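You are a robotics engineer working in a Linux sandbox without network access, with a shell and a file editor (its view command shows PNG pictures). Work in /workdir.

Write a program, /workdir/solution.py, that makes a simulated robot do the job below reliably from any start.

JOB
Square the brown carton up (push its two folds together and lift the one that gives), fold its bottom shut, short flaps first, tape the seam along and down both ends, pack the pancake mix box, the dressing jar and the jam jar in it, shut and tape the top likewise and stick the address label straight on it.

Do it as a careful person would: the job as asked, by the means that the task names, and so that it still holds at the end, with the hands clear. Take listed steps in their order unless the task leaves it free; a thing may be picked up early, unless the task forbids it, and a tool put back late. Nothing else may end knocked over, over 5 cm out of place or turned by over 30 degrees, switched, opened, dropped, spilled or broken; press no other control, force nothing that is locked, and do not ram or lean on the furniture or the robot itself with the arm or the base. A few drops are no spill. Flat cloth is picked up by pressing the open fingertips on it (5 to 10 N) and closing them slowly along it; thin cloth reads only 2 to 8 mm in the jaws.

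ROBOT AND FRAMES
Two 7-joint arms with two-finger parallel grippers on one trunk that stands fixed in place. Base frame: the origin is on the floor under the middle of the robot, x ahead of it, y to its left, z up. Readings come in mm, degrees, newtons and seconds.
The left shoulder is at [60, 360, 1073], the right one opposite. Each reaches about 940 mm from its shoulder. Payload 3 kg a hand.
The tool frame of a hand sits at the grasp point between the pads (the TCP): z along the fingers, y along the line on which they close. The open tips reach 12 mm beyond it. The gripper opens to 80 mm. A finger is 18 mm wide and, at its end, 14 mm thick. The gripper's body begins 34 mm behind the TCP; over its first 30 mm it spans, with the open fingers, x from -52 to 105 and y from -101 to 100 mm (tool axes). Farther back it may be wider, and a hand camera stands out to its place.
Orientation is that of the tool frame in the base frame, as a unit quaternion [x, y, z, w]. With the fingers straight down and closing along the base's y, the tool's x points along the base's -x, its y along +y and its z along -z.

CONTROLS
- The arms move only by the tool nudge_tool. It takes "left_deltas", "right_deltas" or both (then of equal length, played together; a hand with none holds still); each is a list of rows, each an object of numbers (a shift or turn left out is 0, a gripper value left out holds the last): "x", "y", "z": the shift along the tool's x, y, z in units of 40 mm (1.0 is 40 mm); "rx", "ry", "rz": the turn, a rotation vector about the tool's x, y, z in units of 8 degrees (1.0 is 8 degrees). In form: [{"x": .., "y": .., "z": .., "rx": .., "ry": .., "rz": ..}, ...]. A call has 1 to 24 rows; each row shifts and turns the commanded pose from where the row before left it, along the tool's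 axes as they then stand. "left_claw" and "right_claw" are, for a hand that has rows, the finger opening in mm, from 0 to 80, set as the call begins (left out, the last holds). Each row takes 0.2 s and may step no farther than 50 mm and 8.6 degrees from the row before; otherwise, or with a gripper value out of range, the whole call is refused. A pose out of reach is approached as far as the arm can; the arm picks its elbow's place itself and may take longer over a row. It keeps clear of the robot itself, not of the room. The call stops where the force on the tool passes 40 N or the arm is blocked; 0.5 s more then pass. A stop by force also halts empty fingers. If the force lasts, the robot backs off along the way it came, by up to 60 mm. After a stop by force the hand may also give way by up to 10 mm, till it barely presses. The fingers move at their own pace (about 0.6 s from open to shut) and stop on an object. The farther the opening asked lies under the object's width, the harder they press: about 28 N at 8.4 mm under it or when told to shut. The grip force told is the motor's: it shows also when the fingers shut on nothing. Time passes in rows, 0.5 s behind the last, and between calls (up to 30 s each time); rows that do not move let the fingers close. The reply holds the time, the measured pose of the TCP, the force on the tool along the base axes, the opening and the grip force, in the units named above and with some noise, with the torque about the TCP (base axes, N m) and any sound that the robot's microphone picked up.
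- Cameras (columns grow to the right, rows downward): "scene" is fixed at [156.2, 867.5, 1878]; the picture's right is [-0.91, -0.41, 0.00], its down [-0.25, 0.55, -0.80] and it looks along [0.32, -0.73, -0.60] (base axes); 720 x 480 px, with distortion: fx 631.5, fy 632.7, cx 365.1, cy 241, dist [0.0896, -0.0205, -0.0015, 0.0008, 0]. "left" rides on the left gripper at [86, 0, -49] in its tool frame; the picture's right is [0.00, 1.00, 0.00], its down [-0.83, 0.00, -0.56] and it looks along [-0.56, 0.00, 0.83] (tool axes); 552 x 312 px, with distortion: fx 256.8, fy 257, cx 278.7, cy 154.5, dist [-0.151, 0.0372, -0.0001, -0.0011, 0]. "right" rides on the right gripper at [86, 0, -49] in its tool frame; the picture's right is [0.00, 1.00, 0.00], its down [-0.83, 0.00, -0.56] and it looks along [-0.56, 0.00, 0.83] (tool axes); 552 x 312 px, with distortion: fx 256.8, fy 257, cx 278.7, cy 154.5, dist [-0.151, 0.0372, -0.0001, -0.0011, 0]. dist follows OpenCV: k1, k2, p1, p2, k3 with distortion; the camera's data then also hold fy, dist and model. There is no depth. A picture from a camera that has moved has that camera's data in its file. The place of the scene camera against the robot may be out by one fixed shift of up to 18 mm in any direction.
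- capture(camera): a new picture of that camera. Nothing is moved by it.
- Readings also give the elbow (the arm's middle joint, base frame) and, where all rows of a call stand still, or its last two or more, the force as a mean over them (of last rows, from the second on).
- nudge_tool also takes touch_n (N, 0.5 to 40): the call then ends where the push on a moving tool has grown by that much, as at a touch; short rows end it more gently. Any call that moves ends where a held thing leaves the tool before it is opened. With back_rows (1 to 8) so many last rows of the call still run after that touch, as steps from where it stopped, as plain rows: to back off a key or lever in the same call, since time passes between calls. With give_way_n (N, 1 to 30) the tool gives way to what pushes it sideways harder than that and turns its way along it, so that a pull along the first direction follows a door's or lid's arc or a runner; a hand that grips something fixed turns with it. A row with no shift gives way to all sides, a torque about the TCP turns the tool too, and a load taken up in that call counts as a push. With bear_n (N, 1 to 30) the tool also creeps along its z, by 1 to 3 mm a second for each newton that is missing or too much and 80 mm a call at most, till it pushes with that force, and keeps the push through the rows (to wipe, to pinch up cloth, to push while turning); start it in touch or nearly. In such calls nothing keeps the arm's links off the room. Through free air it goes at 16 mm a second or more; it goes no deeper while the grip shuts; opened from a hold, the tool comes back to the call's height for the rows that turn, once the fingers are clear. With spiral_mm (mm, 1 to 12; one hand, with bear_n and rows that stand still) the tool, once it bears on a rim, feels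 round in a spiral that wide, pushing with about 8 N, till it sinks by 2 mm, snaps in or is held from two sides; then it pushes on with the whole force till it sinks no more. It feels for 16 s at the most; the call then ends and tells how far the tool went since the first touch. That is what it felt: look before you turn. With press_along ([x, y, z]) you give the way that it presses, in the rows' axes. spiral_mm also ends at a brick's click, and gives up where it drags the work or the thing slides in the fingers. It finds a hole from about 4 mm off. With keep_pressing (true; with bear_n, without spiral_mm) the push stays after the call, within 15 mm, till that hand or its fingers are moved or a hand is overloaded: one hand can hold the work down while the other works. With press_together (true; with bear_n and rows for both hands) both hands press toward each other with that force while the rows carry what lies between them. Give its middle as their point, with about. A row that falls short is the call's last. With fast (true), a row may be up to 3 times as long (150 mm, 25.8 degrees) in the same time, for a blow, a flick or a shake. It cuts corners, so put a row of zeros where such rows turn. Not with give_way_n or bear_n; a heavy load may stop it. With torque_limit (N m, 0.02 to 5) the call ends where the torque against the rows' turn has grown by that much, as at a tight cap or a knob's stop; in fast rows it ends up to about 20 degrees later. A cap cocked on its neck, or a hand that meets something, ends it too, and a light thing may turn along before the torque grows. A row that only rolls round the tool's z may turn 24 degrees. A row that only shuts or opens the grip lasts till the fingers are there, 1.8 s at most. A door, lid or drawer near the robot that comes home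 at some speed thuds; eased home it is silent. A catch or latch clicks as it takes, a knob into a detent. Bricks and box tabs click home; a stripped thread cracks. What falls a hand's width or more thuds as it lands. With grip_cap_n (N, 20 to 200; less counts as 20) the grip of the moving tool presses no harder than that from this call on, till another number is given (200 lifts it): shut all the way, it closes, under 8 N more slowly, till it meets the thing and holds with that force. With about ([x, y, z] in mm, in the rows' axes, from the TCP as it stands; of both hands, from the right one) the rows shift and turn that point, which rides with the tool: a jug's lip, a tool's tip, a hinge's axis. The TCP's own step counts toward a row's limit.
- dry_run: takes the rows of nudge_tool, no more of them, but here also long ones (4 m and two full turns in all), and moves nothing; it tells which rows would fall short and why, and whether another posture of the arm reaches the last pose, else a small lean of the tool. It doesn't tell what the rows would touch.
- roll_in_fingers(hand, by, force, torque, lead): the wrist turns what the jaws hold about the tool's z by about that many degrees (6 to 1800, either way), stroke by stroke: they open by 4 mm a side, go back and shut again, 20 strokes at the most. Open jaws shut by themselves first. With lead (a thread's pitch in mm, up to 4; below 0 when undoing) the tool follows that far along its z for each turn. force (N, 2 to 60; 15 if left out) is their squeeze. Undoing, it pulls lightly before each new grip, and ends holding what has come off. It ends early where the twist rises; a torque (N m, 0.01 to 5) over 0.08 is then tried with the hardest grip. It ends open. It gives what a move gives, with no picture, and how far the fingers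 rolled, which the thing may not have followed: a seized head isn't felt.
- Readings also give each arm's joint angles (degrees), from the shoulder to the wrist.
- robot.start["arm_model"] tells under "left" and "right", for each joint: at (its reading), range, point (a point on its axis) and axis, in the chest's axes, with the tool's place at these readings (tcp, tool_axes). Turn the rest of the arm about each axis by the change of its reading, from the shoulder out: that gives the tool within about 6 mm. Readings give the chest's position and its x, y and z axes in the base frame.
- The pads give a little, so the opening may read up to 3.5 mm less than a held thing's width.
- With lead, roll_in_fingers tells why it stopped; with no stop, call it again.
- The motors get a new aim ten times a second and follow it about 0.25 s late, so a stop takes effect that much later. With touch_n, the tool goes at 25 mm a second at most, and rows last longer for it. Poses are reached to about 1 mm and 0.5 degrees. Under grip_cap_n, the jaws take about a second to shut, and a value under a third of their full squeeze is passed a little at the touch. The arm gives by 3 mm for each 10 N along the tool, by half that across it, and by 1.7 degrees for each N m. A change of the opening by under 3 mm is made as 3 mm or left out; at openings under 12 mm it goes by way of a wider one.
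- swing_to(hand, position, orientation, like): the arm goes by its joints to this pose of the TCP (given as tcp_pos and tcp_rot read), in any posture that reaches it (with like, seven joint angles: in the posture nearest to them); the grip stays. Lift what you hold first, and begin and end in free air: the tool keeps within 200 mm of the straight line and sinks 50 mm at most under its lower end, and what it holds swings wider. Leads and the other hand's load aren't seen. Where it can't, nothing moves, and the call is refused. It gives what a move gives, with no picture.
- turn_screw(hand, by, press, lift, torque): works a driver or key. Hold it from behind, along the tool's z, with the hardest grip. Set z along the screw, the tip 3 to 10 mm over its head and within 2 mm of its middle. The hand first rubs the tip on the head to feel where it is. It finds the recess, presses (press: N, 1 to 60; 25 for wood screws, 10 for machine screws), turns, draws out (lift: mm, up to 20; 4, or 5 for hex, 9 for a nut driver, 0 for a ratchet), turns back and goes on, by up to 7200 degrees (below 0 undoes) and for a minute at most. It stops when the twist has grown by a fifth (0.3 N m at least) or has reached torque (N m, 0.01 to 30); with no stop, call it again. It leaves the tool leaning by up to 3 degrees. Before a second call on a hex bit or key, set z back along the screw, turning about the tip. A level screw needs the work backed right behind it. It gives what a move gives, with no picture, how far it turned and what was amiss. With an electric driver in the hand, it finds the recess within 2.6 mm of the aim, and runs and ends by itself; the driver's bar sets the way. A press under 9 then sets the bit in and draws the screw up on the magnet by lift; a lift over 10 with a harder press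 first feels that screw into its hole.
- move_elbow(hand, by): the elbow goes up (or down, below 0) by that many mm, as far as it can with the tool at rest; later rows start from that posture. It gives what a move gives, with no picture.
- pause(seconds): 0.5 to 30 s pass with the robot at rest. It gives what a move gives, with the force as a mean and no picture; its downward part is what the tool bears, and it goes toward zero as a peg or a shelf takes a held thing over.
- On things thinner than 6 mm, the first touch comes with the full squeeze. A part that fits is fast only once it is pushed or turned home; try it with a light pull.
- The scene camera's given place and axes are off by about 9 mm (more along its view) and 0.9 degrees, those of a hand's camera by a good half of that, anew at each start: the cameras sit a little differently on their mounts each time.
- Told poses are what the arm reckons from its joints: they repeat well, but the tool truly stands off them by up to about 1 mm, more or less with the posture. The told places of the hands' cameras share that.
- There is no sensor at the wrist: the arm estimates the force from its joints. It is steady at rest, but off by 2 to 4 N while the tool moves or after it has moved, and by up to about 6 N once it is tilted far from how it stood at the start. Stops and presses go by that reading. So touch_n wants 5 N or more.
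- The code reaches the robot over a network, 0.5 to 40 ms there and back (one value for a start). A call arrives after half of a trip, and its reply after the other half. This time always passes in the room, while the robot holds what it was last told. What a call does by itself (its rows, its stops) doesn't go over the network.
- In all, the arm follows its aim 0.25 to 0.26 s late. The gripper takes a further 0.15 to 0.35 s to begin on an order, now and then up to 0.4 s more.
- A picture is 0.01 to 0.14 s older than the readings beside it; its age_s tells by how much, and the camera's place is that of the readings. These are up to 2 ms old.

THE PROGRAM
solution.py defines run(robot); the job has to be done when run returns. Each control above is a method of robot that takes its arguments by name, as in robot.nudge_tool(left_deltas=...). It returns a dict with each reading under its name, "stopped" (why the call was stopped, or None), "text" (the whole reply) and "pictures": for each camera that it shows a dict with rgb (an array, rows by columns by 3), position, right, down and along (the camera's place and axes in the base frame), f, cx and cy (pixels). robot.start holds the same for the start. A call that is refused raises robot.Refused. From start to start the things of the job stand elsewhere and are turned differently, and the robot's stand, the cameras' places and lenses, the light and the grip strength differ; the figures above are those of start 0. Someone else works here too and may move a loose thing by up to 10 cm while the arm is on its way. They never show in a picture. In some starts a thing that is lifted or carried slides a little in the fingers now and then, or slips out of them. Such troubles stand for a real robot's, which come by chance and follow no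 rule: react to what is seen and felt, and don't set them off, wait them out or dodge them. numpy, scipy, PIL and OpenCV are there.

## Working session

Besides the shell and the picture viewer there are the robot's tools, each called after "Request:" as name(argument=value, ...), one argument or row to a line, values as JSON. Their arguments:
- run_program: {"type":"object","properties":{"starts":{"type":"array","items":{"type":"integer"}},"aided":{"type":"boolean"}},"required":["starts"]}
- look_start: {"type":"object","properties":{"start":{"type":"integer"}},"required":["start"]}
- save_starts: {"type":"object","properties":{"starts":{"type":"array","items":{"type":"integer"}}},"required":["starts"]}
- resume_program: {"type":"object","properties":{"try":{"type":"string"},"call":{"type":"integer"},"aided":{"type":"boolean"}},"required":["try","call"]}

Start 0 reads:
clock: 0.0
left_tcp_pos: [435.4, 547.9, 1035.9]
left_tcp_rot: [0.0, 1.0, 0.0, 0.0]
left_contact_force: [0.0, 0.0, 0.0]
left_wrist_torque: [0.0, 0.0, 0.0]
left_width: 80.0
left_grip_force: 0.1
left_joint angles: [-27.1, -19.7, 0.5, 145.1, 0.2, 54.6, -26.7]
left_elbow: [35.0, 346.1, 1398.1]
right_tcp_pos: [437.6, -382.2, 1090.7]
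right_tcp_rot: [0.0, 1.0, 0.0, 0.0]
right_contact_force: [0.0, 0.0, 0.0]
right_wrist_torque: [0.0, 0.0, 0.0]
right_width: 80.0
right_grip_force: 0.0
right_joint angles: [-2.8, -31.1, -0.5, 146.3, -0.3, 64.8, -3.1]
right_elbow: [-32.8, -356.0, 1386.0]
chest position: [-0.0, 0.1, 1072.9]
chest axes: [[1.0, 0.0, 0.0], [0.0, 1.0, 0.0], [0.0, 0.0, 1.0]]
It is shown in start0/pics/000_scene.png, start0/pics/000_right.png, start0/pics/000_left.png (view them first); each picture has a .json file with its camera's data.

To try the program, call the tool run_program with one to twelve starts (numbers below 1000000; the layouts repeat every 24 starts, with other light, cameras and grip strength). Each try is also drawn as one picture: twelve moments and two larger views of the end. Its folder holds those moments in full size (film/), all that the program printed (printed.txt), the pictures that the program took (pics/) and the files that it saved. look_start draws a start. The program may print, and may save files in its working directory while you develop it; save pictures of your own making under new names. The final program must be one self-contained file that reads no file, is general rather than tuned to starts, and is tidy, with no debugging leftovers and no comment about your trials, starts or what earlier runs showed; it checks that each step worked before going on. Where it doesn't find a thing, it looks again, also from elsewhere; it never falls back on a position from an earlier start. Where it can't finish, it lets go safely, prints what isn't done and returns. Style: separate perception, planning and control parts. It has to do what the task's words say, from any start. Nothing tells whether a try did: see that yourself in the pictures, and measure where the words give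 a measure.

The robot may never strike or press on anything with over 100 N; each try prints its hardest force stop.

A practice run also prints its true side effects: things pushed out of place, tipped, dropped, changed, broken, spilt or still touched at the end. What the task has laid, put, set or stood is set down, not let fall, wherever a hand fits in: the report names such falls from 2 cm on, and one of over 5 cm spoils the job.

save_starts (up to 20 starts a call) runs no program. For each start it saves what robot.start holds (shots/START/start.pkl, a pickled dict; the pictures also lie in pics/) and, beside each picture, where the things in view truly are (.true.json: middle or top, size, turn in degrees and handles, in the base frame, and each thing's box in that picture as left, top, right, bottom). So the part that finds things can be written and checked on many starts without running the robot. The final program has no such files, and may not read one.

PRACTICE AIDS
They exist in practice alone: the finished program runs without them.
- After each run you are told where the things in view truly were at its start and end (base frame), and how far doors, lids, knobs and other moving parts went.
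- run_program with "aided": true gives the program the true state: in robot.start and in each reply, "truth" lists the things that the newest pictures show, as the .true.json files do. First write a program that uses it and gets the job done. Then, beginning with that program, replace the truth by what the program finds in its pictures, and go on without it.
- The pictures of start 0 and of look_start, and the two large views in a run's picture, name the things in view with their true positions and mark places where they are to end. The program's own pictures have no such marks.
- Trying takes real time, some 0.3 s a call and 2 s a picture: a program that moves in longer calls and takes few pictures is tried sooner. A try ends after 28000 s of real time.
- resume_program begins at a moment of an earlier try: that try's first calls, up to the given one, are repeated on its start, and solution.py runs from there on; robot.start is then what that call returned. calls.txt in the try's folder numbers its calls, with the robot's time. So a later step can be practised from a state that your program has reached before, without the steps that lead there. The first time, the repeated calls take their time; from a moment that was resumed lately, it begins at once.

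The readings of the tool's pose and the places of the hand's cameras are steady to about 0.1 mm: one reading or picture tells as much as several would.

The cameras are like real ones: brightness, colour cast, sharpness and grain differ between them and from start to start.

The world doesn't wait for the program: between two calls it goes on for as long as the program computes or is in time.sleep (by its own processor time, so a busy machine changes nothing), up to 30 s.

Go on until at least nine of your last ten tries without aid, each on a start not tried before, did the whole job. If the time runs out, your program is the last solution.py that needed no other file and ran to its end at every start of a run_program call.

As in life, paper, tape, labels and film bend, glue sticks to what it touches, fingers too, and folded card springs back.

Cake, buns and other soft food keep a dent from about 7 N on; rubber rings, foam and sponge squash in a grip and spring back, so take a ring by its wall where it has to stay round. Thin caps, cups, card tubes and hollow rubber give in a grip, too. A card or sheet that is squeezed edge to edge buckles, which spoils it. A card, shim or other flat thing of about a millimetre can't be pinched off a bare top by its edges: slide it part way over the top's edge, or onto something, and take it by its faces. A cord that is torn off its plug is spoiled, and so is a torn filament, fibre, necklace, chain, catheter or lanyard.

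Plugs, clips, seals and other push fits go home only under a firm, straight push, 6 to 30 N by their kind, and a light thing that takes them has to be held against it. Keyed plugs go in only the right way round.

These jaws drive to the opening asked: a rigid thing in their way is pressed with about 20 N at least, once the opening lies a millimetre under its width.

```bash
cd /workdir; ls -laR . | head -50; cat start0/pics/*.json; nproc; free -g; python3 -V
```

```text
.:
total 16
drwxr-xr-x  4 agent agent 4096 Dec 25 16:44 .
drwxr-xr-x 22 root  root  4096 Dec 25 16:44 ..
drwxr-xr-x  2 agent agent 4096 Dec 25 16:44 pics
drwxr-xr-x  3 agent agent 4096 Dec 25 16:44 start0

./pics:
total 8
drwxr-xr-x 2 agent agent 4096 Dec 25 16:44 .
drwxr-xr-x 4 agent agent 4096 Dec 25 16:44 ..

./start0:
total 12
drwxr-xr-x 3 agent agent 4096 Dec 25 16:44 .
drwxr-xr-x 4 agent agent 4096 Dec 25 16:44 ..
drwxr-xr-x 2 agent agent 4096 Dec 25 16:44 pics

./start0/pics:
total 848
drwxr-xr-x 2 agent agent   4096 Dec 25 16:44 .
drwxr-xr-x 3 agent agent   4096 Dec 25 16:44 ..
-rw-r--r-- 1 agent agent    273 Jan  1  1970 000_left.json
-rw-r--r-- 1 agent agent 196644 Jan  1  1970 000_left.png
-rw-r--r-- 1 agent agent    275 Jan  1  1970 000_right.json
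-rw-r--r-- 1 agent agent 215692 Jan  1  1970 000_right.png
-rw-r--r-- 1 agent agent    276 Jan  1  1970 000_scene.json
-rw-r--r-- 1 agent agent 427876 Jan  1  1970 000_scene.png
{"position": [348.8, 547.6, 1084.9], "right": [0.0003, 1.0, -0.0006], "down": [0.8259, 0.0001, 0.5638], "along": [0.5638, -0.0007, -0.8259], "f": 256.8, "cx": 278.7, "cy": 154.5, "fy": 257.0, "dist": [-0.151, 0.0372, -0.0001, -0.0011, 0], "model": "radial", "age_s": 0.088}{"position": [350.1, -382.6, 1139.6], "right": [0.0012, 1.0, -0.0002], "down": [0.8257, -0.0008, 0.5641], "along": [0.5641, -0.0009, -0.8257], "f": 256.8, "cx": 278.7, "cy": 154.5, "fy": 257.0, "dist": [-0.151, 0.0372, -0.0001, -0.0011, 0], "model": "radial", "age_s": 0.088}{"position": [156.2, 867.5, 1878.0], "right": [-0.9133, -0.4074, 0.0], "down": [-0.2464, 0.5525, -0.7963], "along": [0.3244, -0.7272, -0.6049], "f": 631.5, "cx": 365.1, "cy": 241.0, "fy": 632.7, "dist": [0.0896, -0.0205, -0.0015, 0.0008, 0], "model": "radial", "age_s": 0.113}2
               total        used        free      shared  buff/cache   available
Mem:               3           0           3           0           0           3
Swap:              0           0           0
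Python 3.13.15
```

View /workdir/start0/pics/000_scene.png

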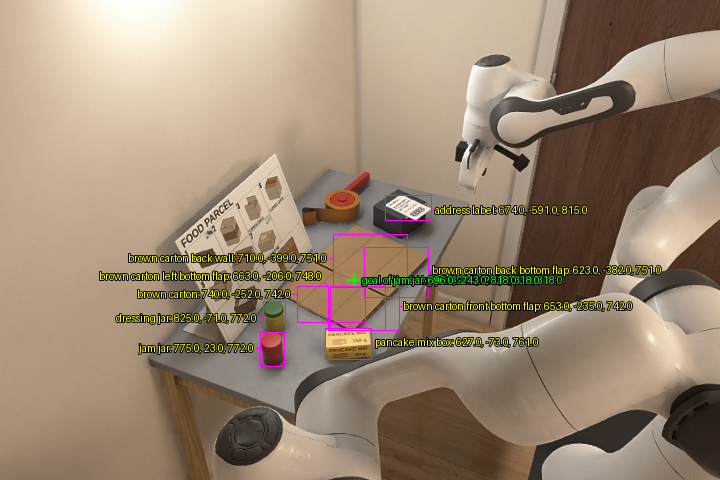

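View /workdir/start0/pics/000_right.png

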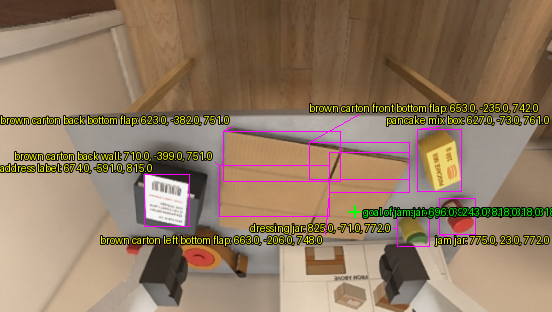

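View /workdir/start0/pics/000_left.png

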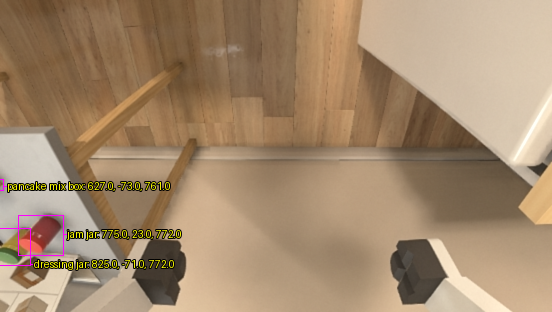

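Request:
save_starts(
  starts=[0,1,2,3,4,5,6,7,8,9,10,11],
)

```text
shots/0: start.pkl, pics/000_scene.true.json, pics/000_right.true.json, pics/000_left.true.json
shots/1: start.pkl, pics/000_scene.true.json, pics/000_right.true.json, pics/000_left.true.json
shots/2: start.pkl, pics/000_scene.true.json, pics/000_right.true.json, pics/000_left.true.json
shots/3: start.pkl, pics/000_scene.true.json, pics/000_right.true.json, pics/000_left.true.json
shots/4: start.pkl, pics/000_scene.true.json, pics/000_right.true.json, pics/000_left.true.json
shots/5: start.pkl, pics/000_scene.true.json, pics/000_right.true.json, pics/000_left.true.json
shots/6: start.pkl, pics/000_scene.true.json, pics/000_right.true.json, pics/000_left.true.json
shots/7: start.pkl, pics/000_scene.true.json, pics/000_right.true.json, pics/000_left.true.json
shots/8: start.pkl, pics/000_scene.true.json, pics/000_right.true.json, pics/000_left.true.json
shots/9: start.pkl, pics/000_scene.true.json, pics/000_right.true.json, pics/000_left.true.json
shots/10: start.pkl, pics/000_scene.true.json, pics/000_right.true.json, pics/000_left.true.json
shots/11: start.pkl, pics/000_scene.true.json, pics/000_right.true.json, pics/000_left.true.json
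```

Request:
look_start(
  start=1,
)

```text
clock: 0.0
left_tcp_pos: [484.0, 45.5, 1021.2]
left_tcp_rot: [-0.003, 1.0, -0.002, 0.001]
left_contact_force: [0.0, 0.0, 0.0]
left_wrist_torque: [0.0, 0.0, 0.0]
left_width: 79.9
left_grip_force: 0.0
left_joint angles: [32.0, -0.2, 4.5, 126.6, 0.1, 53.5, 36.7]
left_elbow: [124.7, 311.9, 1389.1]
right_tcp_pos: [385.1, -364.1, 1042.2]
right_tcp_rot: [-0.001, 1.0, 0.0, -0.001]
right_contact_force: [0.0, 0.0, 0.0]
right_wrist_torque: [0.0, 0.0, 0.0]
right_width: 79.9
right_grip_force: 0.0
right_joint angles: [-3.8, -39.4, 3.0, 159.3, 2.2, 60.1, -2.6]
right_elbow: [-75.9, -346.9, 1368.9]
chest position: [-0.0, -0.1, 1073.0]
chest axes: [[1.0, 0.0, 0.0], [0.0, 1.0, 0.0], [0.0, 0.0, 1.0]]
pictures: runs/002_start1/pics/000_scene.png, runs/002_start1/pics/000_right.png, runs/002_start1/pics/000_left.png
```

```bash
cd /workdir; cat shots/0/pics/000_scene.true.json | python3 -m json.tool | tr -d ' \n' | sed 's/},{/},\n{/g'; echo; cat shots/0/pics/000_right.true.json; python3 -c "
import pickle
d=pickle.load(open('shots/0/start.pkl','rb'))
for k,v in d.items():
    if k=='pictures':
        for c,p in v.items(): print(c,{a:(b if a!='rgb' else b.shape) for a,b in p.items()})
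    else: print(k,':',v)
"; pip list 2>/dev/null
```

```text
{"time_s":0.0,"things":[{"name":"browncarton","centre":[740.0,-252.0,742.0],"size":[210.0,101.0,4.0],"yaw":-101.0,"tilt":0,"foot_top_z":[740.0,743.0],"box":[297,286,365,322]},
{"name":"pancakemixbox","centre":[627.0,-73.0,761.0],"size":[105.0,54.0,42.0],"yaw":-150.0,"tilt":0,"foot_top_z":[740.0,782.0],"box":[325,328,371,359]},
{"name":"browncartoninside","top":[696.0,-243.0,818.0],"size":[198.0,138.0],"yaw":-101.0},
{"name":"dressingjar","centre":[825.0,-71.0,772.0],"size":[50.0,50.0,65.0],"yaw":68.0,"tilt":0,"foot_top_z":[740.0,805.0],"box":[263,301,285,332]},
{"name":"jamjar","centre":[775.0,23.0,772.0],"size":[50.0,50.0,65.0],"yaw":-4.0,"tilt":0,"foot_top_z":[740.0,805.0],"box":[260,332,284,366]},
{"name":"addresslabel","centre":[674.0,-591.0,815.0],"size":[76.0,114.0,0.0],"yaw":-107.0,"tilt":0,"foot_top_z":[814.0,816.0],"box":[385,195,431,220]},
{"name":"browncartonbackbottomflap","centre":[623.0,-382.0,751.0],"handles":[[587.0,-409.0,751.0]],"moves":"turns","axis":[-0.2,-0.98,0.0],"pivot":[660.0,-389.0,751.0],"now":0.0,"shut_open":[90.0,0.0],"box":[364,247,428,297]},
{"name":"browncartonfrontbottomflap","centre":[653.0,-235.0,742.0],"handles":[[630.0,-195.0,742.0]],"moves":"turns","axis":[0.2,0.98,0.0],"pivot":[690.0,-242.0,742.0],"now":0.0,"shut_open":[90.0,0.0],"box":[330,287,399,330]},
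{"name":"browncartonbackwall","centre":[710.0,-399.0,751.0],"moves":"turns","axis":[-0.98,0.2,0.0],"pivot":[689.0,-502.0,749.0],"now":178.0,"shut_open":[90.0,0.0],"box":[333,234,407,287]},
{"name":"browncartonleftbottomflap","centre":[663.0,-206.0,748.0],"handles":[[629.0,-223.0,749.0]],"moves":"turns","axis":[-0.2,-0.98,0.03],"pivot":[700.0,-214.0,748.0],"now":0.0,"shut_open":[90.0,0.0],"box":[328,286,385,330]}]}
{"time_s": 0.0, "things": [{"name": "brown carton", "centre": [740.0, -252.0, 742.0], "size": [210.0, 101.0, 4.0], "yaw": -101.0, "tilt": 0, "foot_top_z": [740.0, 743.0]}, {"name": "pancake mix box", "centre": [627.0, -73.0, 761.0], "size": [105.0, 54.0, 42.0], "yaw": -150.0, "tilt": 0, "foot_top_z": [740.0, 782.0], "box": [417, 129, 461, 191]}, {"name": "brown carton inside", "top": [696.0, -243.0, 818.0], "size": [198.0, 138.0], "yaw": -101.0}, {"name": "dressing jar", "centre": [825.0, -71.0, 772.0], "size": [50.0, 50.0, 65.0], "yaw": 68.0, "tilt": 0, "foot_top_z": [740.0, 805.0], "box": [397, 215, 429, 246]}, {"name": "jam jar", "centre": [775.0, 23.0, 772.0], "size": [50.0, 50.0, 65.0], "yaw": -4.0, "tilt": 0, "foot_top_z": [740.0, 805.0], "box": [439, 198, 475, 234]}, {"name": "address label", "centre": [674.0, -591.0, 815.0], "size": [76.0, 114.0, 0.0], "yaw": -107.0, "tilt": 0, "foot_top_z": [814.0, 816.0], "box": [144, 174, 189, 226]}, {"name": "brown carton back bottom flap", "centre": [623.0, -382.0, 751.0], "handles": [[587.0, -409.0, 751.0]], "moves": "turns", "axis": [-0.2, -0.98, 0.0], "pivot": [660.0, -389.0, 751.0], "now": 0.0, "shut_open": [90.0, 0.0], "box": [223, 131, 340, 181]}, {"name": "brown carton front bottom flap", "centre": [653.0, -235.0, 742.0], "handles": [[630.0, -195.0, 742.0]], "moves": "turns", "axis": [0.2, 0.98, 0.0], "pivot":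 [690.0, -242.0, 742.0], "now": 0.0, "shut_open": [90.0, 0.0], "box": [309, 142, 409, 179]}, {"name": "brown carton back wall", "centre": [710.0, -399.0, 751.0], "moves": "turns", "axis": [-0.98, 0.2, 0.0], "pivot": [689.0, -502.0, 749.0], "now": 178.0, "shut_open": [90.0, 0.0], "box": [219, 165, 329, 216]}, {"name": "brown carton left bottom flap", "centre": [663.0, -206.0, 748.0], "handles": [[629.0, -223.0, 749.0]], "moves": "turns", "axis": [-0.2, -0.98, 0.03], "pivot": [700.0, -214.0, 748.0], "now": 0.0, "shut_open": [90.0, 0.0], "box": [329, 152, 409, 192]}]}stopped : None
text : clock: 0.0
left_tcp_pos: [435.4, 547.9, 1035.9]
left_tcp_rot: [0.0, 1.0, 0.0, 0.0]
left_contact_force: [0.0, 0.0, 0.0]
left_wrist_torque: [0.0, 0.0, 0.0]
left_width: 80.0
left_grip_force: 0.1
left_joint angles: [-27.1, -19.7, 0.5, 145.1, 0.2, 54.6, -26.7]
left_elbow: [35.0, 346.1, 1398.1]
right_tcp_pos: [437.6, -382.2, 1090.7]
right_tcp_rot: [0.0, 1.0, 0.0, 0.0]
right_contact_force: [0.0, 0.0, 0.0]
right_wrist_torque: [0.0, 0.0, 0.0]
right_width: 80.0
right_grip_force: 0.0
right_joint angles: [-2.8, -31.1, -0.5, 146.3, -0.3, 64.8, -3.1]
right_elbow: [-32.8, -356.0, 1386.0]
chest position: [-0.0, 0.1, 1072.9]
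chest axes: [[1.0, 0.0, 0.0], [0.0, 1.0, 0.0], [0.0, 0.0, 1.0]]
clock : 0.0
left_tcp_pos : [435.4, 547.9, 1035.9]
left_tcp_rot : [0.0, 1.0, 0.0, 0.0]
left_contact_force : [0.0, 0.0, 0.0]
left_wrist_torque : [0.0, 0.0, 0.0]
left_width : 80.0
left_grip_force : 0.1
left_joint angles : [-27.1, -19.7, 0.5, 145.1, 0.2, 54.6, -26.7]
left_elbow : [35.0, 346.1, 1398.1]
right_tcp_pos : [437.6, -382.2, 1090.7]
right_tcp_rot : [0.0, 1.0, 0.0, 0.0]
right_contact_force : [0.0, 0.0, 0.0]
right_wrist_torque : [0.0, 0.0, 0.0]
right_width : 80.0
right_grip_force : 0.0
right_joint angles : [-2.8, -31.1, -0.5, 146.3, -0.3, 64.8, -3.1]
right_elbow : [-32.8, -356.0, 1386.0]
chest position : [-0.0, 0.1, 1072.9]
chest axes : [[1.0, 0.0, 0.0], [0.0, 1.0, 0.0], [0.0, 0.0, 1.0]]
scene {'position': array([ 156.2,  867.5, 1878. ]), 'right': array([-0.9133, -0.4074,  0.    ]), 'down': array([-0.2464,  0.5525, -0.7963]), 'along': array([ 0.3244, -0.7272, -0.6049]), 'f': 631.5, 'cx': 365.1, 'cy': 241.0, 'fy': 632.7, 'dist': array([ 0.0896, -0.0205, -0.0015,  0.0008,  0.    ]), 'model': 'radial', 'age_s': 0.113, 'rgb': (480, 720, 3)}
right {'position': array([ 350.1, -382.6, 1139.6]), 'right': array([ 1.2e-03,  1.0e+00, -2.0e-04]), 'down': array([ 8.257e-01, -8.000e-04,  5.641e-01]), 'along': array([ 0.5641, -0.0009, -0.8257]), 'f': 256.8, 'cx': 278.7, 'cy': 154.5, 'fy': 257.0, 'dist': array([-1.51e-01,  3.72e-02, -1.00e-04, -1.10e-03,  0.00e+00]), 'model': 'radial', 'age_s': 0.088, 'rgb': (312, 552, 3)}
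left {'position': array([ 348.8,  547.6, 1084.9]), 'right': array([ 3.e-04,  1.e+00, -6.e-04]), 'down': array([8.259e-01, 1.000e-04, 5.638e-01]), 'along': array([ 5.638e-01, -7.000e-04, -8.259e-01]), 'f': 256.8, 'cx': 278.7, 'cy': 154.5, 'fy': 257.0, 'dist': array([-1.51e-01,  3.72e-02, -1.00e-04, -1.10e-03,  0.00e+00]), 'model': 'radial', 'age_s': 0.088, 'rgb': (312, 552, 3)}
arm_model : {'left': {'at': [-27.05, -19.69, 0.47, 145.13, 0.22, 54.57, -26.7], 'range': [[-164.0, 164.0], [-99.0, 99.0], [-164.0, 164.0], [6.0, 174.0], [-164.0, 164.0], [-33.0, 179.0], [-209.0, 119.0]], 'point': [[60.0, 360.0, 0.0], [60.0, 360.0, 0.0], [-34.8, 311.6, 297.5], [34.7, 346.3, 325.3], [357.0, 508.2, 169.8], [357.0, 508.2, 169.8], [435.5, 547.8, 62.8]], 'axis': [[0.0, 0.0, -1.0], [-0.4548, 0.8906, 0.0], [0.3, 0.1532, -0.9415], [-0.4479, 0.8941, 0.0028], [-0.7277, -0.3663, 0.5799], [-0.4499, 0.8931, -0.0003], [0.0002, 0.0004, 1.0]], 'slides': [False, False, False, False, False, False, False], 'tcp': [435.5, 547.7, -37.2], 'tool_axes': [[-1.0, -0.0006, 0.0002], [-0.0006, 1.0, -0.0004], [-0.0002, -0.0004, -1.0]]}, 'right': {'at': [-2.8, -31.12, -0.53, 146.27, -0.31, 64.83, -3.13], 'range': [[-164.0, 164.0], [-99.0, 99.0], [-164.0, 164.0], [6.0, 174.0], [-164.0, 164.0], [-33.0, 179.0], [-209.0, 119.0]], 'point': [[60.0, -360.0, 0.0], [60.0, -360.0, 0.0], [-103.1, -352.0, 270.5], [-32.6, -356.2, 313.2], [349.4, -377.5, 224.6], [349.4, -377.5, 224.6], [437.3, -382.3, 117.7]], 'axis': [[0.0, 0.0, 1.0], [0.0488, 0.9988, 0.0], [-0.5163, 0.0252, 0.8561], [0.0567, 0.9984, 0.0048], [0.9038, -0.0493, -0.425], [0.0544, 0.9985, -0.0001], [0.0004, -0.0001, -1.0]], 'slides': [False, False, False, False, False, False, False], 'tcp': [437.4, -382.3, 17.7], 'tool_axes': [[-1.0, -0.0002, -0.0004], [-0.0002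, 1.0, -0.0001], [0.0004, -0.0001, -1.0]]}}
```

View /workdir/runs/002_start1/pics/000_scene.png

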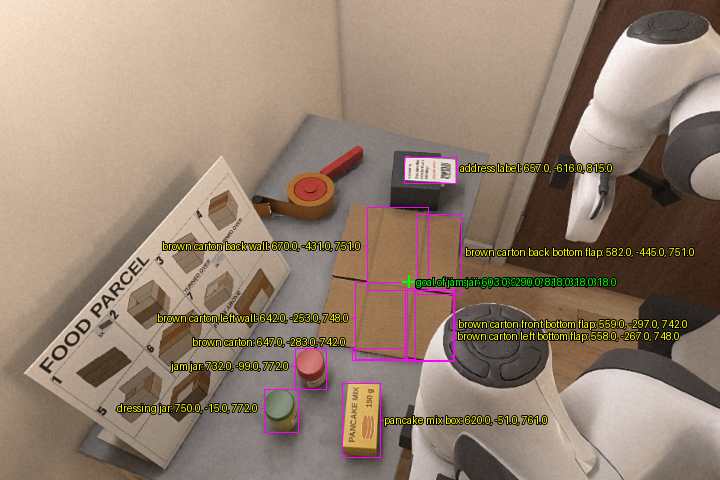

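Request:
save_starts(
  starts=[12,13,14,15,16,17,18,19,20,21,22,23],
)

```text
shots/12: start.pkl, pics/000_scene.true.json, pics/000_right.true.json, pics/000_left.true.json
shots/13: start.pkl, pics/000_scene.true.json, pics/000_right.true.json, pics/000_left.true.json
shots/14: start.pkl, pics/000_scene.true.json, pics/000_right.true.json, pics/000_left.true.json
shots/15: start.pkl, pics/000_scene.true.json, pics/000_right.true.json, pics/000_left.true.json
shots/16: start.pkl, pics/000_scene.true.json, pics/000_right.true.json, pics/000_left.true.json
shots/17: start.pkl, pics/000_scene.true.json, pics/000_right.true.json, pics/000_left.true.json
shots/18: start.pkl, pics/000_scene.true.json, pics/000_right.true.json, pics/000_left.true.json
shots/19: start.pkl, pics/000_scene.true.json, pics/000_right.true.json, pics/000_left.true.json
shots/20: start.pkl, pics/000_scene.true.json, pics/000_right.true.json, pics/000_left.true.json
shots/21: start.pkl, pics/000_scene.true.json, pics/000_right.true.json, pics/000_left.true.json
shots/22: start.pkl, pics/000_scene.true.json, pics/000_right.true.json, pics/000_left.true.json
shots/23: start.pkl, pics/000_scene.true.json, pics/000_right.true.json, pics/000_left.true.json
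```

```bash
cd /workdir; mkdir -p tmp; cat > tmp/mont.py <<'E'
import sys, cv2, numpy as np
def mont(files, out, cols=3, scale=1.0, label=True):
    ims=[]
    for f in files:
        im=cv2.imread(f) if isinstance(f,str) else f
        if scale!=1: im=cv2.resize(im,None,fx=scale,fy=scale,interpolation=cv2.INTER_AREA if scale<1 else cv2.INTER_CUBIC)
        if label and isinstance(f,str): cv2.putText(im,'/'.join(f.split('/')[-3:]).replace('pics/',''),(4,14),cv2.FONT_HERSHEY_SIMPLEX,0.45,(0,255,255),1)
        ims.append(im)
    h=max(i.shape[0] for i in ims); w=max(i.shape[1] for i in ims)
    rows=(len(ims)+cols-1)//cols
    M=np.zeros((rows*h,cols*w,3),np.uint8)
    for k,i in enumerate(ims):
        M[(k//cols)*h:(k//cols)*h+i.shape[0],(k%cols)*w:(k%cols)*w+i.shape[1]]=i
    cv2.imwrite(out,M)
if __name__=='__main__':
    mont(sys.argv[4:],sys.argv[1],int(sys.argv[2]),float(sys.argv[3]))
E
python3 tmp/mont.py tmp/m1.png 3 0.9 shots/{0,1,2,3,4,5,6,7,8}/pics/000_scene.png
python3 - <<'E'
import json,glob
for s in range(12):
    T={}
    for c in ('scene','right','left'):
        for t in json.load(open(f'shots/{s}/pics/000_{c}.true.json'))['things']: T[t['name']]=t
    print(s,end=': ')
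    for n in ['brown carton','brown carton inside','pancake mix box','dressing jar','jam jar','address label']:
        if n in T: print(n[-8:],T[n].get('centre',T[n].get('top')),T[n]['size'],T[n]['yaw'],end=' | ')
    print([n for n in T if not n.startswith('brown') and n not in ['pancake mix box','dressing jar','jam jar','address label']])
E
python3 -c "
import pkgutil;print([m.name for m in pkgutil.iter_modules() if 'site-packages' in str(m.module_finder)])"
```

```text
0: n carton [740.0, -252.0, 742.0] [210.0, 101.0, 4.0] -101.0 | n inside [696.0, -243.0, 818.0] [198.0, 138.0] -101.0 |  mix box [627.0, -73.0, 761.0] [105.0, 54.0, 42.0] -150.0 | sing jar [825.0, -71.0, 772.0] [50.0, 50.0, 65.0] 68.0 | jam jar [775.0, 23.0, 772.0] [50.0, 50.0, 65.0] -4.0 | ss label [674.0, -591.0, 815.0] [76.0, 114.0, 0.0] -107.0 | []
1: n carton [647.0, -283.0, 742.0] [210.0, 101.0, 4.0] -81.0 | n inside [603.0, -290.0, 818.0] [198.0, 138.0] -81.0 |  mix box [620.0, -51.0, 761.0] [105.0, 54.0, 42.0] -74.0 | sing jar [750.0, -15.0, 772.0] [50.0, 50.0, 65.0] -46.0 | jam jar [732.0, -99.0, 772.0] [50.0, 50.0, 65.0] -108.0 | ss label [657.0, -616.0, 815.0] [76.0, 114.0, 0.0] -76.0 | []
2: n carton [660.0, -272.0, 742.0] [210.0, 101.0, 4.0] -73.0 | n inside [618.0, -285.0, 818.0] [198.0, 138.0] -73.0 |  mix box [751.0, 20.0, 761.0] [105.0, 54.0, 42.0] -179.0 | sing jar [776.0, -77.0, 772.0] [50.0, 50.0, 65.0] 52.0 | jam jar [620.0, -77.0, 772.0] [50.0, 50.0, 65.0] -162.0 | ss label [688.0, -606.0, 815.0] [76.0, 114.0, 0.0] -81.0 | ['label feeder']
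3: n inside [621.0, -228.0, 818.0] [198.0, 138.0] -91.0 |  mix box [639.0, 30.0, 761.0] [105.0, 54.0, 42.0] 61.0 | sing jar [672.0, -77.0, 772.0] [50.0, 50.0, 65.0] 80.0 | jam jar [811.0, -58.0, 772.0] [50.0, 50.0, 65.0] 18.0 | ss label [715.0, -578.0, 815.0] [76.0, 114.0, 0.0] -97.0 | ['label feeder']
4: n carton [666.0, -200.0, 742.0] [210.0, 101.0, 4.0] -49.0 | n inside [633.0, -229.0, 818.0] [198.0, 138.0] -49.0 |  mix box [408.0, -7.0, 761.0] [105.0, 54.0, 42.0] -57.0 | sing jar [501.0, -95.0, 772.0] [50.0, 50.0, 65.0] -74.0 | jam jar [581.0, 86.0, 772.0] [50.0, 50.0, 65.0] 9.0 | ss label [922.0, -452.0, 815.0] [76.0, 114.0, 0.0] -58.0 | []
5: n carton [681.0, -242.0, 742.0] [210.0, 101.0, 4.0] -102.0 | n inside [637.0, -233.0, 818.0] [198.0, 138.0] -102.0 |  mix box [648.0, -35.0, 761.0] [105.0, 54.0, 42.0] 104.0 | sing jar [801.0, -81.0, 772.0] [50.0, 50.0, 65.0] 121.0 | jam jar [775.0, 87.0, 772.0] [50.0, 50.0, 65.0] 156.0 | ss label [646.0, -572.0, 815.0] [76.0, 114.0, 0.0] -94.0 | ['label feeder']
6: n carton [646.0, -202.0, 742.0] [210.0, 101.0, 4.0] -43.0 | n inside [616.0, -235.0, 818.0] [198.0, 138.0] -43.0 |  mix box [486.0, -88.0, 761.0] [105.0, 54.0, 42.0] -27.0 | sing jar [479.0, 50.0, 772.0] [50.0, 50.0, 65.0] -35.0 | jam jar [585.0, 0.0, 772.0] [50.0, 50.0, 65.0] -43.0 | ss label [910.0, -423.0, 815.0] [76.0, 114.0, 0.0] -27.0 | ['leaflet']
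7: n carton [707.0, -255.0, 742.0] [210.0, 101.0, 4.0] -90.0 | n inside [662.0, -255.0, 818.0] [198.0, 138.0] -90.0 |  mix box [638.0, 47.0, 761.0] [105.0, 54.0, 42.0] -108.0 | sing jar [617.0, -99.0, 772.0] [50.0, 50.0, 65.0] -44.0 | jam jar [784.0, 63.0, 772.0] [50.0, 50.0, 65.0] 93.0 | ss label [687.0, -615.0, 815.0] [76.0, 114.0, 0.0] -90.0 | ['label feeder']
8: n carton [707.0, -255.0, 742.0] [210.0, 101.0, 4.0] -90.0 | n inside [662.0, -255.0, 818.0] [198.0, 138.0] -90.0 |  mix box [601.0, -49.0, 761.0] [105.0, 54.0, 42.0] 147.0 | sing jar [758.0, -20.0, 772.0] [50.0, 50.0, 65.0] -17.0 | jam jar [836.0, 36.0, 772.0] [50.0, 50.0, 65.0] 50.0 | ss label [687.0, -615.0, 815.0] [76.0, 114.0, 0.0] -90.0 | ['label feeder', 'leaflet']
9: n carton [707.0, -255.0, 742.0] [210.0, 101.0, 4.0] -90.0 | n inside [662.0, -255.0, 818.0] [198.0, 138.0] -90.0 |  mix box [657.0, -83.0, 761.0] [105.0, 54.0, 42.0] -139.0 | sing jar [826.0, 21.0, 772.0] [50.0, 50.0, 65.0] 108.0 | jam jar [693.0, 88.0, 772.0] [50.0, 50.0, 65.0] 3.0 | ss label [687.0, -615.0, 815.0] [76.0, 114.0, 0.0] -90.0 | []
10: n carton [681.0, -280.0, 742.0] [210.0, 101.0, 4.0] -62.0 | n inside [642.0, -301.0, 818.0] [198.0, 138.0] -62.0 |  mix box [621.0, 47.0, 761.0] [105.0, 54.0, 42.0] -8.0 | sing jar [804.0, -62.0, 772.0] [50.0, 50.0, 65.0] 24.0 | jam jar [730.0, 26.0, 772.0] [50.0, 50.0, 65.0] 54.0 | ss label [661.0, -644.0, 815.0] [76.0, 114.0, 0.0] -69.0 | []
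11: n carton [707.0, -255.0, 742.0] [210.0, 101.0, 4.0] -90.0 | n inside [662.0, -255.0, 818.0] [198.0, 138.0] -90.0 |  mix box [578.0, 11.0, 761.0] [105.0, 54.0, 42.0] 94.0 | sing jar [779.0, -50.0, 772.0] [50.0, 50.0, 65.0] 37.0 | jam jar [723.0, 80.0, 772.0] [50.0, 50.0, 65.0] -146.0 | ss label [687.0, -615.0, 815.0] [76.0, 114.0, 0.0] -90.0 | []
['OpenGL', 'PIL', 'absl', 'etils', 'fsspec', 'glfw', 'importlib_resources', 'mujoco', 'numpy', 'scipy', 'typing_extensions', 'zipp']
```

View /workdir/tmp/m1.png

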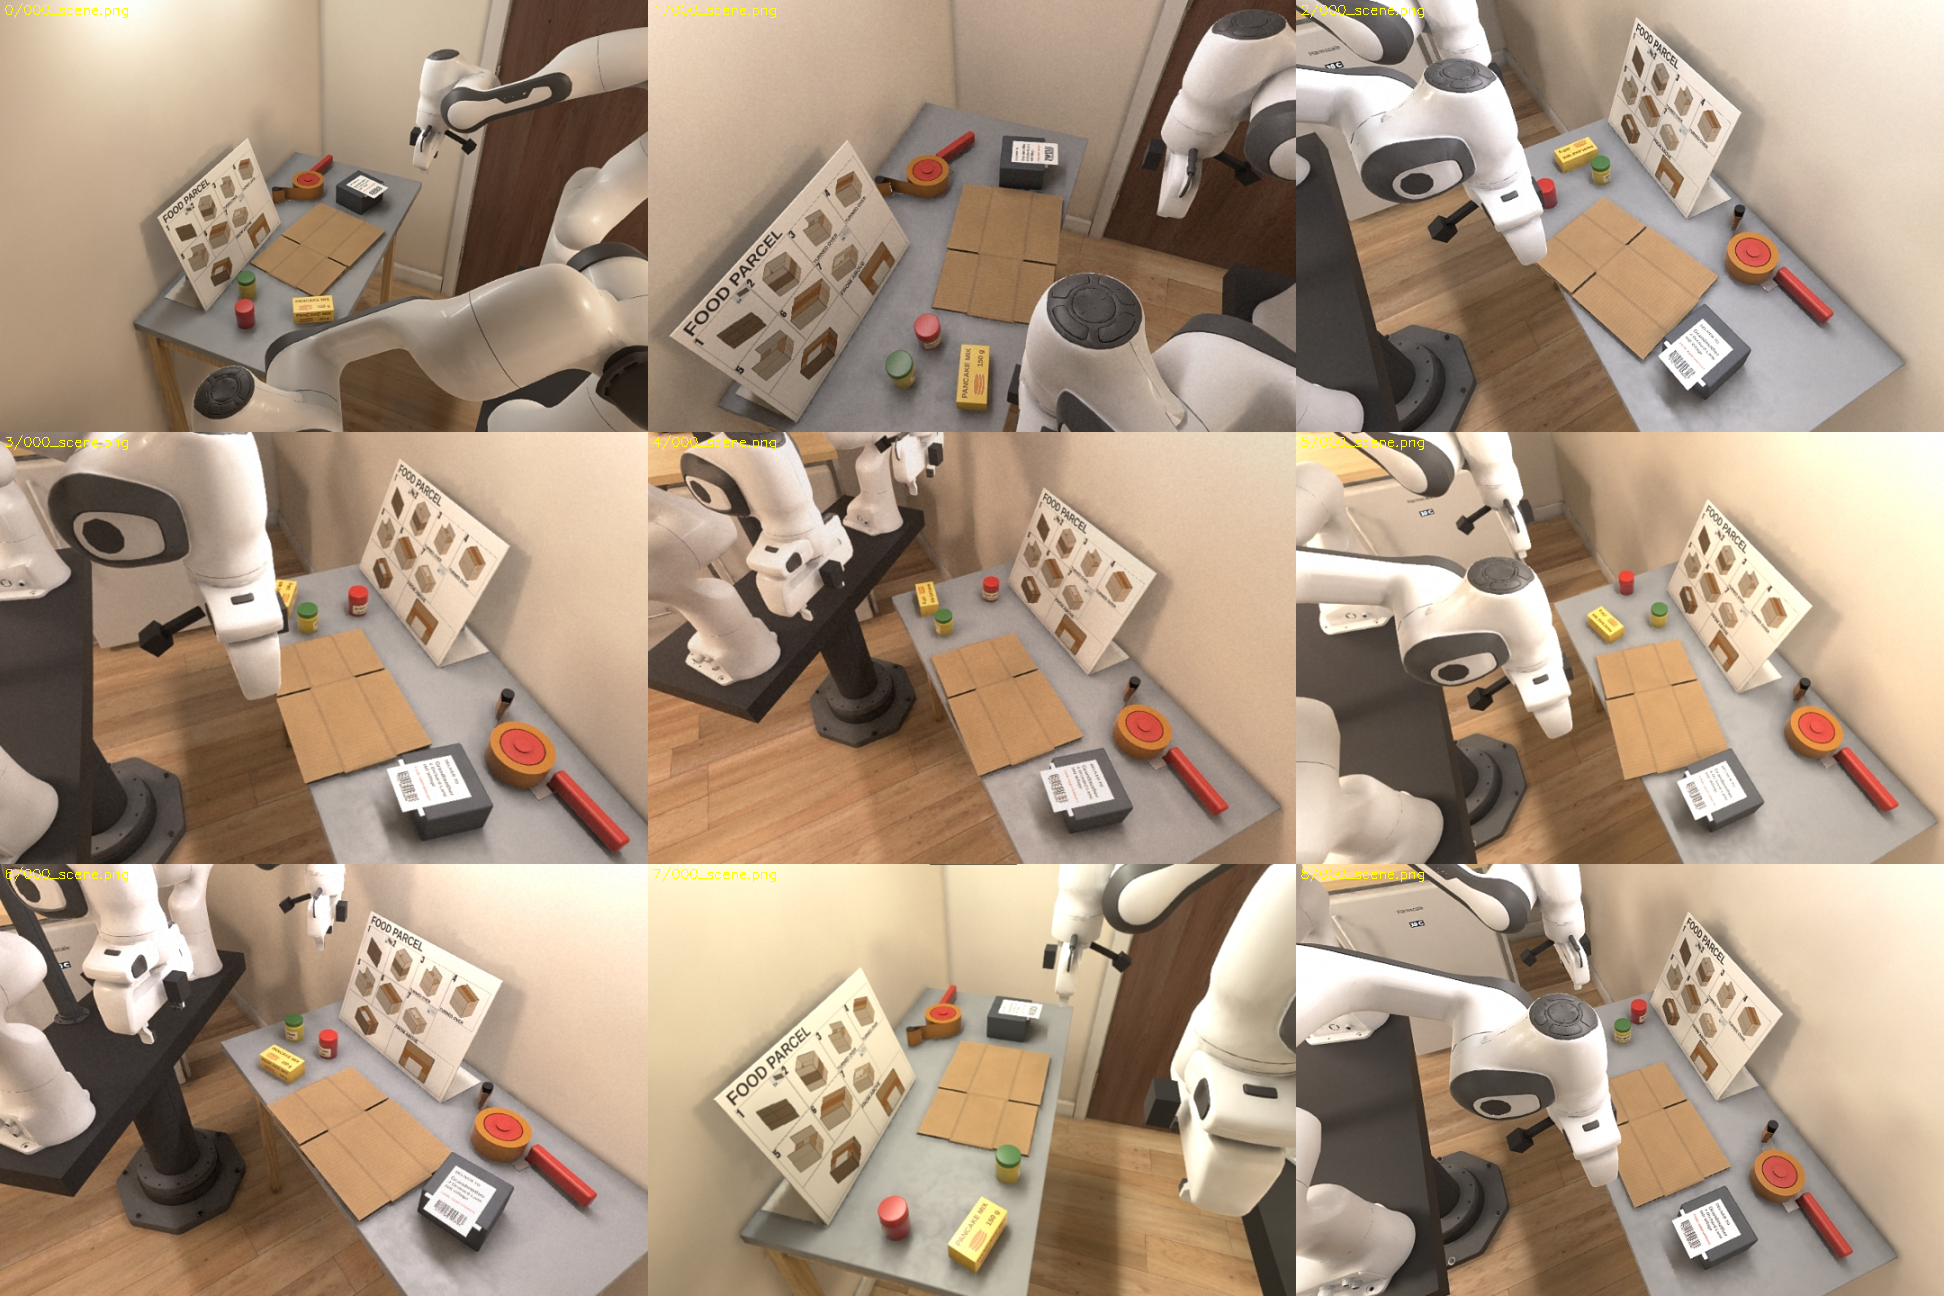

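```bash
cd /workdir; python3 - <<'E'
import json,glob,pickle
for s in range(24):
    T={}
    for c in ('scene','right','left'):
        for t in json.load(open(f'shots/{s}/pics/000_{c}.true.json'))['things']: T[t['name']]=t
    d=pickle.load(open(f'shots/{s}/start.pkl','rb'))
    print(s,end=': ')
    for n in ['brown carton','brown carton inside','address label','label feeder','leaflet']+[n for n in T if 'tape' in n]:
        if n in T: print(n[-6:],T[n].get('centre',T[n].get('top')),T[n]['yaw'],end=' | ')
    print(d['chest position'])
    if s in(2,6,8): 
        for n in T:
            if n in('label feeder','leaflet'): print('    ',T[n])
E
python3 -c "import mujoco, cv2, scipy; print(mujoco.__version__, cv2.__version__, scipy.__version__)"
```

```text
0: carton [740.0, -252.0, 742.0] -101.0 | inside [696.0, -243.0, 818.0] -101.0 |  label [674.0, -591.0, 815.0] -107.0 | [-0.0, 0.1, 1072.9]
1: carton [647.0, -283.0, 742.0] -81.0 | inside [603.0, -290.0, 818.0] -81.0 |  label [657.0, -616.0, 815.0] -76.0 | [-0.0, -0.1, 1073.0]
2: carton [660.0, -272.0, 742.0] -73.0 | inside [618.0, -285.0, 818.0] -73.0 |  label [688.0, -606.0, 815.0] -81.0 | feeder [713.0, -602.0, 777.0] -81.0 | [0.1, -0.2, 1073.0]
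     {'name': 'label feeder', 'centre': [713.0, -602.0, 777.0], 'size': [120.0, 118.0, 75.0], 'yaw': -81.0, 'tilt': 0, 'foot_top_z': [740.0, 815.0], 'box': [-4, 174, 9, 198]}
3: inside [621.0, -228.0, 818.0] -91.0 |  label [715.0, -578.0, 815.0] -97.0 | feeder [741.0, -581.0, 777.0] -97.0 | [0.1, 0.1, 1073.1]
4: carton [666.0, -200.0, 742.0] -49.0 | inside [633.0, -229.0, 818.0] -49.0 |  label [922.0, -452.0, 815.0] -58.0 | [0.1, -0.0, 1072.9]
5: carton [681.0, -242.0, 742.0] -102.0 | inside [637.0, -233.0, 818.0] -102.0 |  label [646.0, -572.0, 815.0] -94.0 | feeder [672.0, -574.0, 777.0] -94.0 | [0.0, -0.0, 1072.9]
6: carton [646.0, -202.0, 742.0] -43.0 | inside [616.0, -235.0, 818.0] -43.0 |  label [910.0, -423.0, 815.0] -27.0 | eaflet [776.0, 71.0, 885.0] -44.0 | [0.2, -0.0, 1073.1]
     {'name': 'leaflet', 'centre': [776.0, 71.0, 885.0], 'size': [420.0, 136.0, 290.0], 'yaw': -44.0, 'tilt': 0, 'foot_top_z': [740.0, 1030.0], 'box': [132, 101, 413, 324]}
7: carton [707.0, -255.0, 742.0] -90.0 | inside [662.0, -255.0, 818.0] -90.0 |  label [687.0, -615.0, 815.0] -90.0 | feeder [713.0, -615.0, 777.0] -90.0 | [0.1, -0.1, 1073.0]
8: carton [707.0, -255.0, 742.0] -90.0 | inside [662.0, -255.0, 818.0] -90.0 |  label [687.0, -615.0, 815.0] -90.0 | feeder [713.0, -615.0, 777.0] -90.0 | eaflet [971.0, -120.0, 885.0] -90.0 | [-0.2, 0.0, 1072.9]
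     {'name': 'label feeder', 'centre': [713.0, -615.0, 777.0], 'size': [120.0, 118.0, 75.0], 'yaw': -90.0, 'tilt': 0, 'foot_top_z': [740.0, 815.0]}
     {'name': 'leaflet', 'centre': [971.0, -120.0, 885.0], 'size': [420.0, 136.0, 290.0], 'yaw': -90.0, 'tilt': 0, 'foot_top_z': [740.0, 1030.0], 'box': [53, 217, 337, 328]}
9: carton [707.0, -255.0, 742.0] -90.0 | inside [662.0, -255.0, 818.0] -90.0 |  label [687.0, -615.0, 815.0] -90.0 | [0.1, 0.1, 1072.9]
10: carton [681.0, -280.0, 742.0] -62.0 | inside [642.0, -301.0, 818.0] -62.0 |  label [661.0, -644.0, 815.0] -69.0 | [-0.1, 0.2, 1073.1]
11: carton [707.0, -255.0, 742.0] -90.0 | inside [662.0, -255.0, 818.0] -90.0 |  label [687.0, -615.0, 815.0] -90.0 | [-0.0, 0.1, 1073.2]
12: carton [659.0, -230.0, 742.0] -91.0 | inside [614.0, -229.0, 818.0] -91.0 |  label [688.0, -590.0, 815.0] -88.0 | feeder [714.0, -589.0, 777.0] -88.0 | [0.1, 0.1, 1073.1]
13: carton [655.0, -188.0, 742.0] -38.0 | inside [628.0, -224.0, 818.0] -38.0 |  label [899.0, -417.0, 815.0] -55.0 | eaflet [744.0, 78.0, 885.0] -38.0 | [-0.1, 0.1, 1073.0]
14: inside [662.0, -255.0, 818.0] -90.0 |  label [687.0, -615.0, 815.0] -90.0 | [-0.0, 0.0, 1073.1]
15: carton [679.0, -294.0, 742.0] -80.0 | inside [635.0, -302.0, 818.0] -80.0 |  label [693.0, -642.0, 815.0] -106.0 | feeder [718.0, -649.0, 777.0] -106.0 | eaflet [931.0, -157.0, 885.0] -94.0 | [-0.2, -0.0, 1073.1]
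16: carton [679.0, -221.0, 742.0] -81.0 | inside [635.0, -228.0, 818.0] -81.0 |  label [651.0, -586.0, 815.0] -117.0 | feeder [674.0, -598.0, 777.0] -117.0 | [0.0, -0.1, 1073.1]
17: carton [707.0, -255.0, 742.0] -90.0 | inside [662.0, -255.0, 818.0] -90.0 |  label [687.0, -615.0, 815.0] -90.0 | feeder [713.0, -615.0, 777.0] -90.0 | [0.2, 0.0, 1073.1]
18: carton [664.0, -209.0, 742.0] -78.0 | inside [620.0, -218.0, 818.0] -78.0 |  label [637.0, -576.0, 815.0] -97.0 | feeder [663.0, -579.0, 777.0] -97.0 | [-0.1, -0.1, 1072.9]
19: carton [698.0, -269.0, 742.0] -74.0 | inside [655.0, -282.0, 818.0] -74.0 |  label [731.0, -594.0, 815.0] -71.0 | feeder [756.0, -586.0, 777.0] -71.0 | eaflet [971.0, -120.0, 885.0] -90.0 | [-0.0, -0.0, 1072.8]
20: carton [665.0, -221.0, 742.0] -81.0 | inside [621.0, -227.0, 818.0] -81.0 |  label [731.0, -588.0, 815.0] -119.0 | [0.1, -0.0, 1073.0]
21: inside [615.0, -281.0, 818.0] -67.0 |  label [628.0, -643.0, 815.0] -115.0 | feeder [652.0, -654.0, 777.0] -115.0 | [-0.2, -0.2, 1072.8]
22: carton [684.0, -274.0, 742.0] -98.0 | inside [640.0, -267.0, 818.0] -98.0 |  label [662.0, -632.0, 815.0] -82.0 | eaflet [941.0, -131.0, 885.0] -83.0 | [0.1, -0.1, 1073.0]
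23: carton [707.0, -255.0, 742.0] -90.0 | inside [662.0, -255.0, 818.0] -90.0 |  label [687.0, -615.0, 815.0] -90.0 | [-0.1, 0.1, 1073.0]
3.10.0 4.12.0 1.16.1
```

```bash
cd /workdir; mkdir -p dev; cat > dev/base.py <<'E'
import math, time
import numpy as np
import cv2
from scipy.spatial.transform import Rotation as Rot

def unit(v):
    v = np.asarray(v, float)
    return v / np.linalg.norm(v)

def frame(z, y=None, x=None):
    z = unit(z)
    if y is not None:
        y = np.asarray(y, float); y = unit(y - z * (y @ z)); x = np.cross(y, z)
    else:
        x = np.asarray(x, float); x = unit(x - z * (x @ z)); y = np.cross(z, x)
    return np.column_stack([x, y, z])

CAM_POS = np.array([86., 0, -49])
CAM_R = frame([-0.5638, 0, 0.8259], x=[0, 1, 0])

class Bot:
    def __init__(s, robot):
        s.r = robot
        s.last = dict(robot.start)
        s.cmd = {h: s.pose(h) for h in ('left', 'right')}
    def pose(s, h):
        return np.array(s.last[h + '_tcp_pos'], float), Rot.from_quat(s.last[h + '_tcp_rot']).as_matrix()
    def take(s, rep):
        s.last.update(rep); return rep
    def rows(s, p0, R0, path):
        out = []
        for p, R in path:
            d = R0.T @ (p - p0) / 40
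            w = Rot.from_matrix(R0.T @ R).as_rotvec(degrees=True) / 8
            out.append(dict(x=d[0], y=d[1], z=d[2], rx=w[0], ry=w[1], rz=w[2]))
            p0, R0 = p, R
        return [{k: float(v) for k, v in r.items()} for r in out]
    def line(s, p0, R0, p1, R1, step=45, turn=8):
        w = Rot.from_matrix(R0.T @ R1).as_rotvec()
        n = max(1, math.ceil(np.linalg.norm(p1 - p0) / step), math.ceil(np.degrees(np.linalg.norm(w)) / turn))
        return [(p0 + (p1 - p0) * k / n, R0 @ Rot.from_rotvec(w * k / n).as_matrix()) for k in range(1, n + 1)]
    def move(s, h, p, R=None, claw=None, step=45, turn=8, **kw):
        p0, R0 = s.pose(h)
        if R is None: R = R0
        path = s.line(p0, R0, np.asarray(p, float), R, step, turn)
        while path:
            a = {h + '_deltas': s.rows(p0, R0, path[:24])}
            if claw is not None: a[h + '_claw'] = claw
            rep = s.take(s.r.nudge_tool(**a, **kw))
            if rep['stopped']: print('stopped', rep['stopped']); break
            p0, R0 = path[:24][-1]; path = path[24:]
        return rep
    def swing(s, h, p, R, **kw):
        return s.take(s.r.swing_to(hand=h, position=[float(v) for v in p], orientation=[float(v) for v in Rot.from_matrix(R).as_quat()], **kw))
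    def look(s, h, eye, at, right):
        Rc = frame(np.asarray(at, float) - eye, x=right)
        R = Rc @ CAM_R.T
        p = np.asarray(eye, float) - R @ CAM_POS
        rep = s.move(h, p, R)
        print('look', h, np.round(p), 'err', np.round(s.pose(h)[0] - p, 1), s.last[h + '_joint angles'])
        return s.r.capture(camera=h)
E
cat dev/base.py > solution.py; cat >> solution.py <<'E'

def run(robot):
    b = Bot(robot)
    rep = b.move('right', [480, -300, 1100])
    print(rep['text']); print(rep.keys(), list(rep['pictures']))
    # the board
    r = b.look('right', [690, -120, 1030], [971, -120, 885], [0, 1, 0])
    print(r['text'], r.keys(), r.get('truth'))
    b.look('right', [800, -220, 1030], [981, -220, 940], [0, 1, 0])
    b.look('right', [800, -20, 1030], [981, -20, 940], [0, 1, 0])
    b.look('right', [770, -20, 980], [940, -20, 830], [0, 1, 0])
    b.look('right', [770, -220, 980], [940, -220, 830], [0, 1, 0])
    b.look('right', [600, -330, 1050], [700, -330, 740], [0, 1, 0])
    b.look('right', [520, -615, 980], [680, -615, 800], [0, 1, 0])
    r = b.look('right', [780, -600, 1000], [880, -600, 760], [0, 1, 0])
    print(r.get('truth'))
E
```

```text
(no output)
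```

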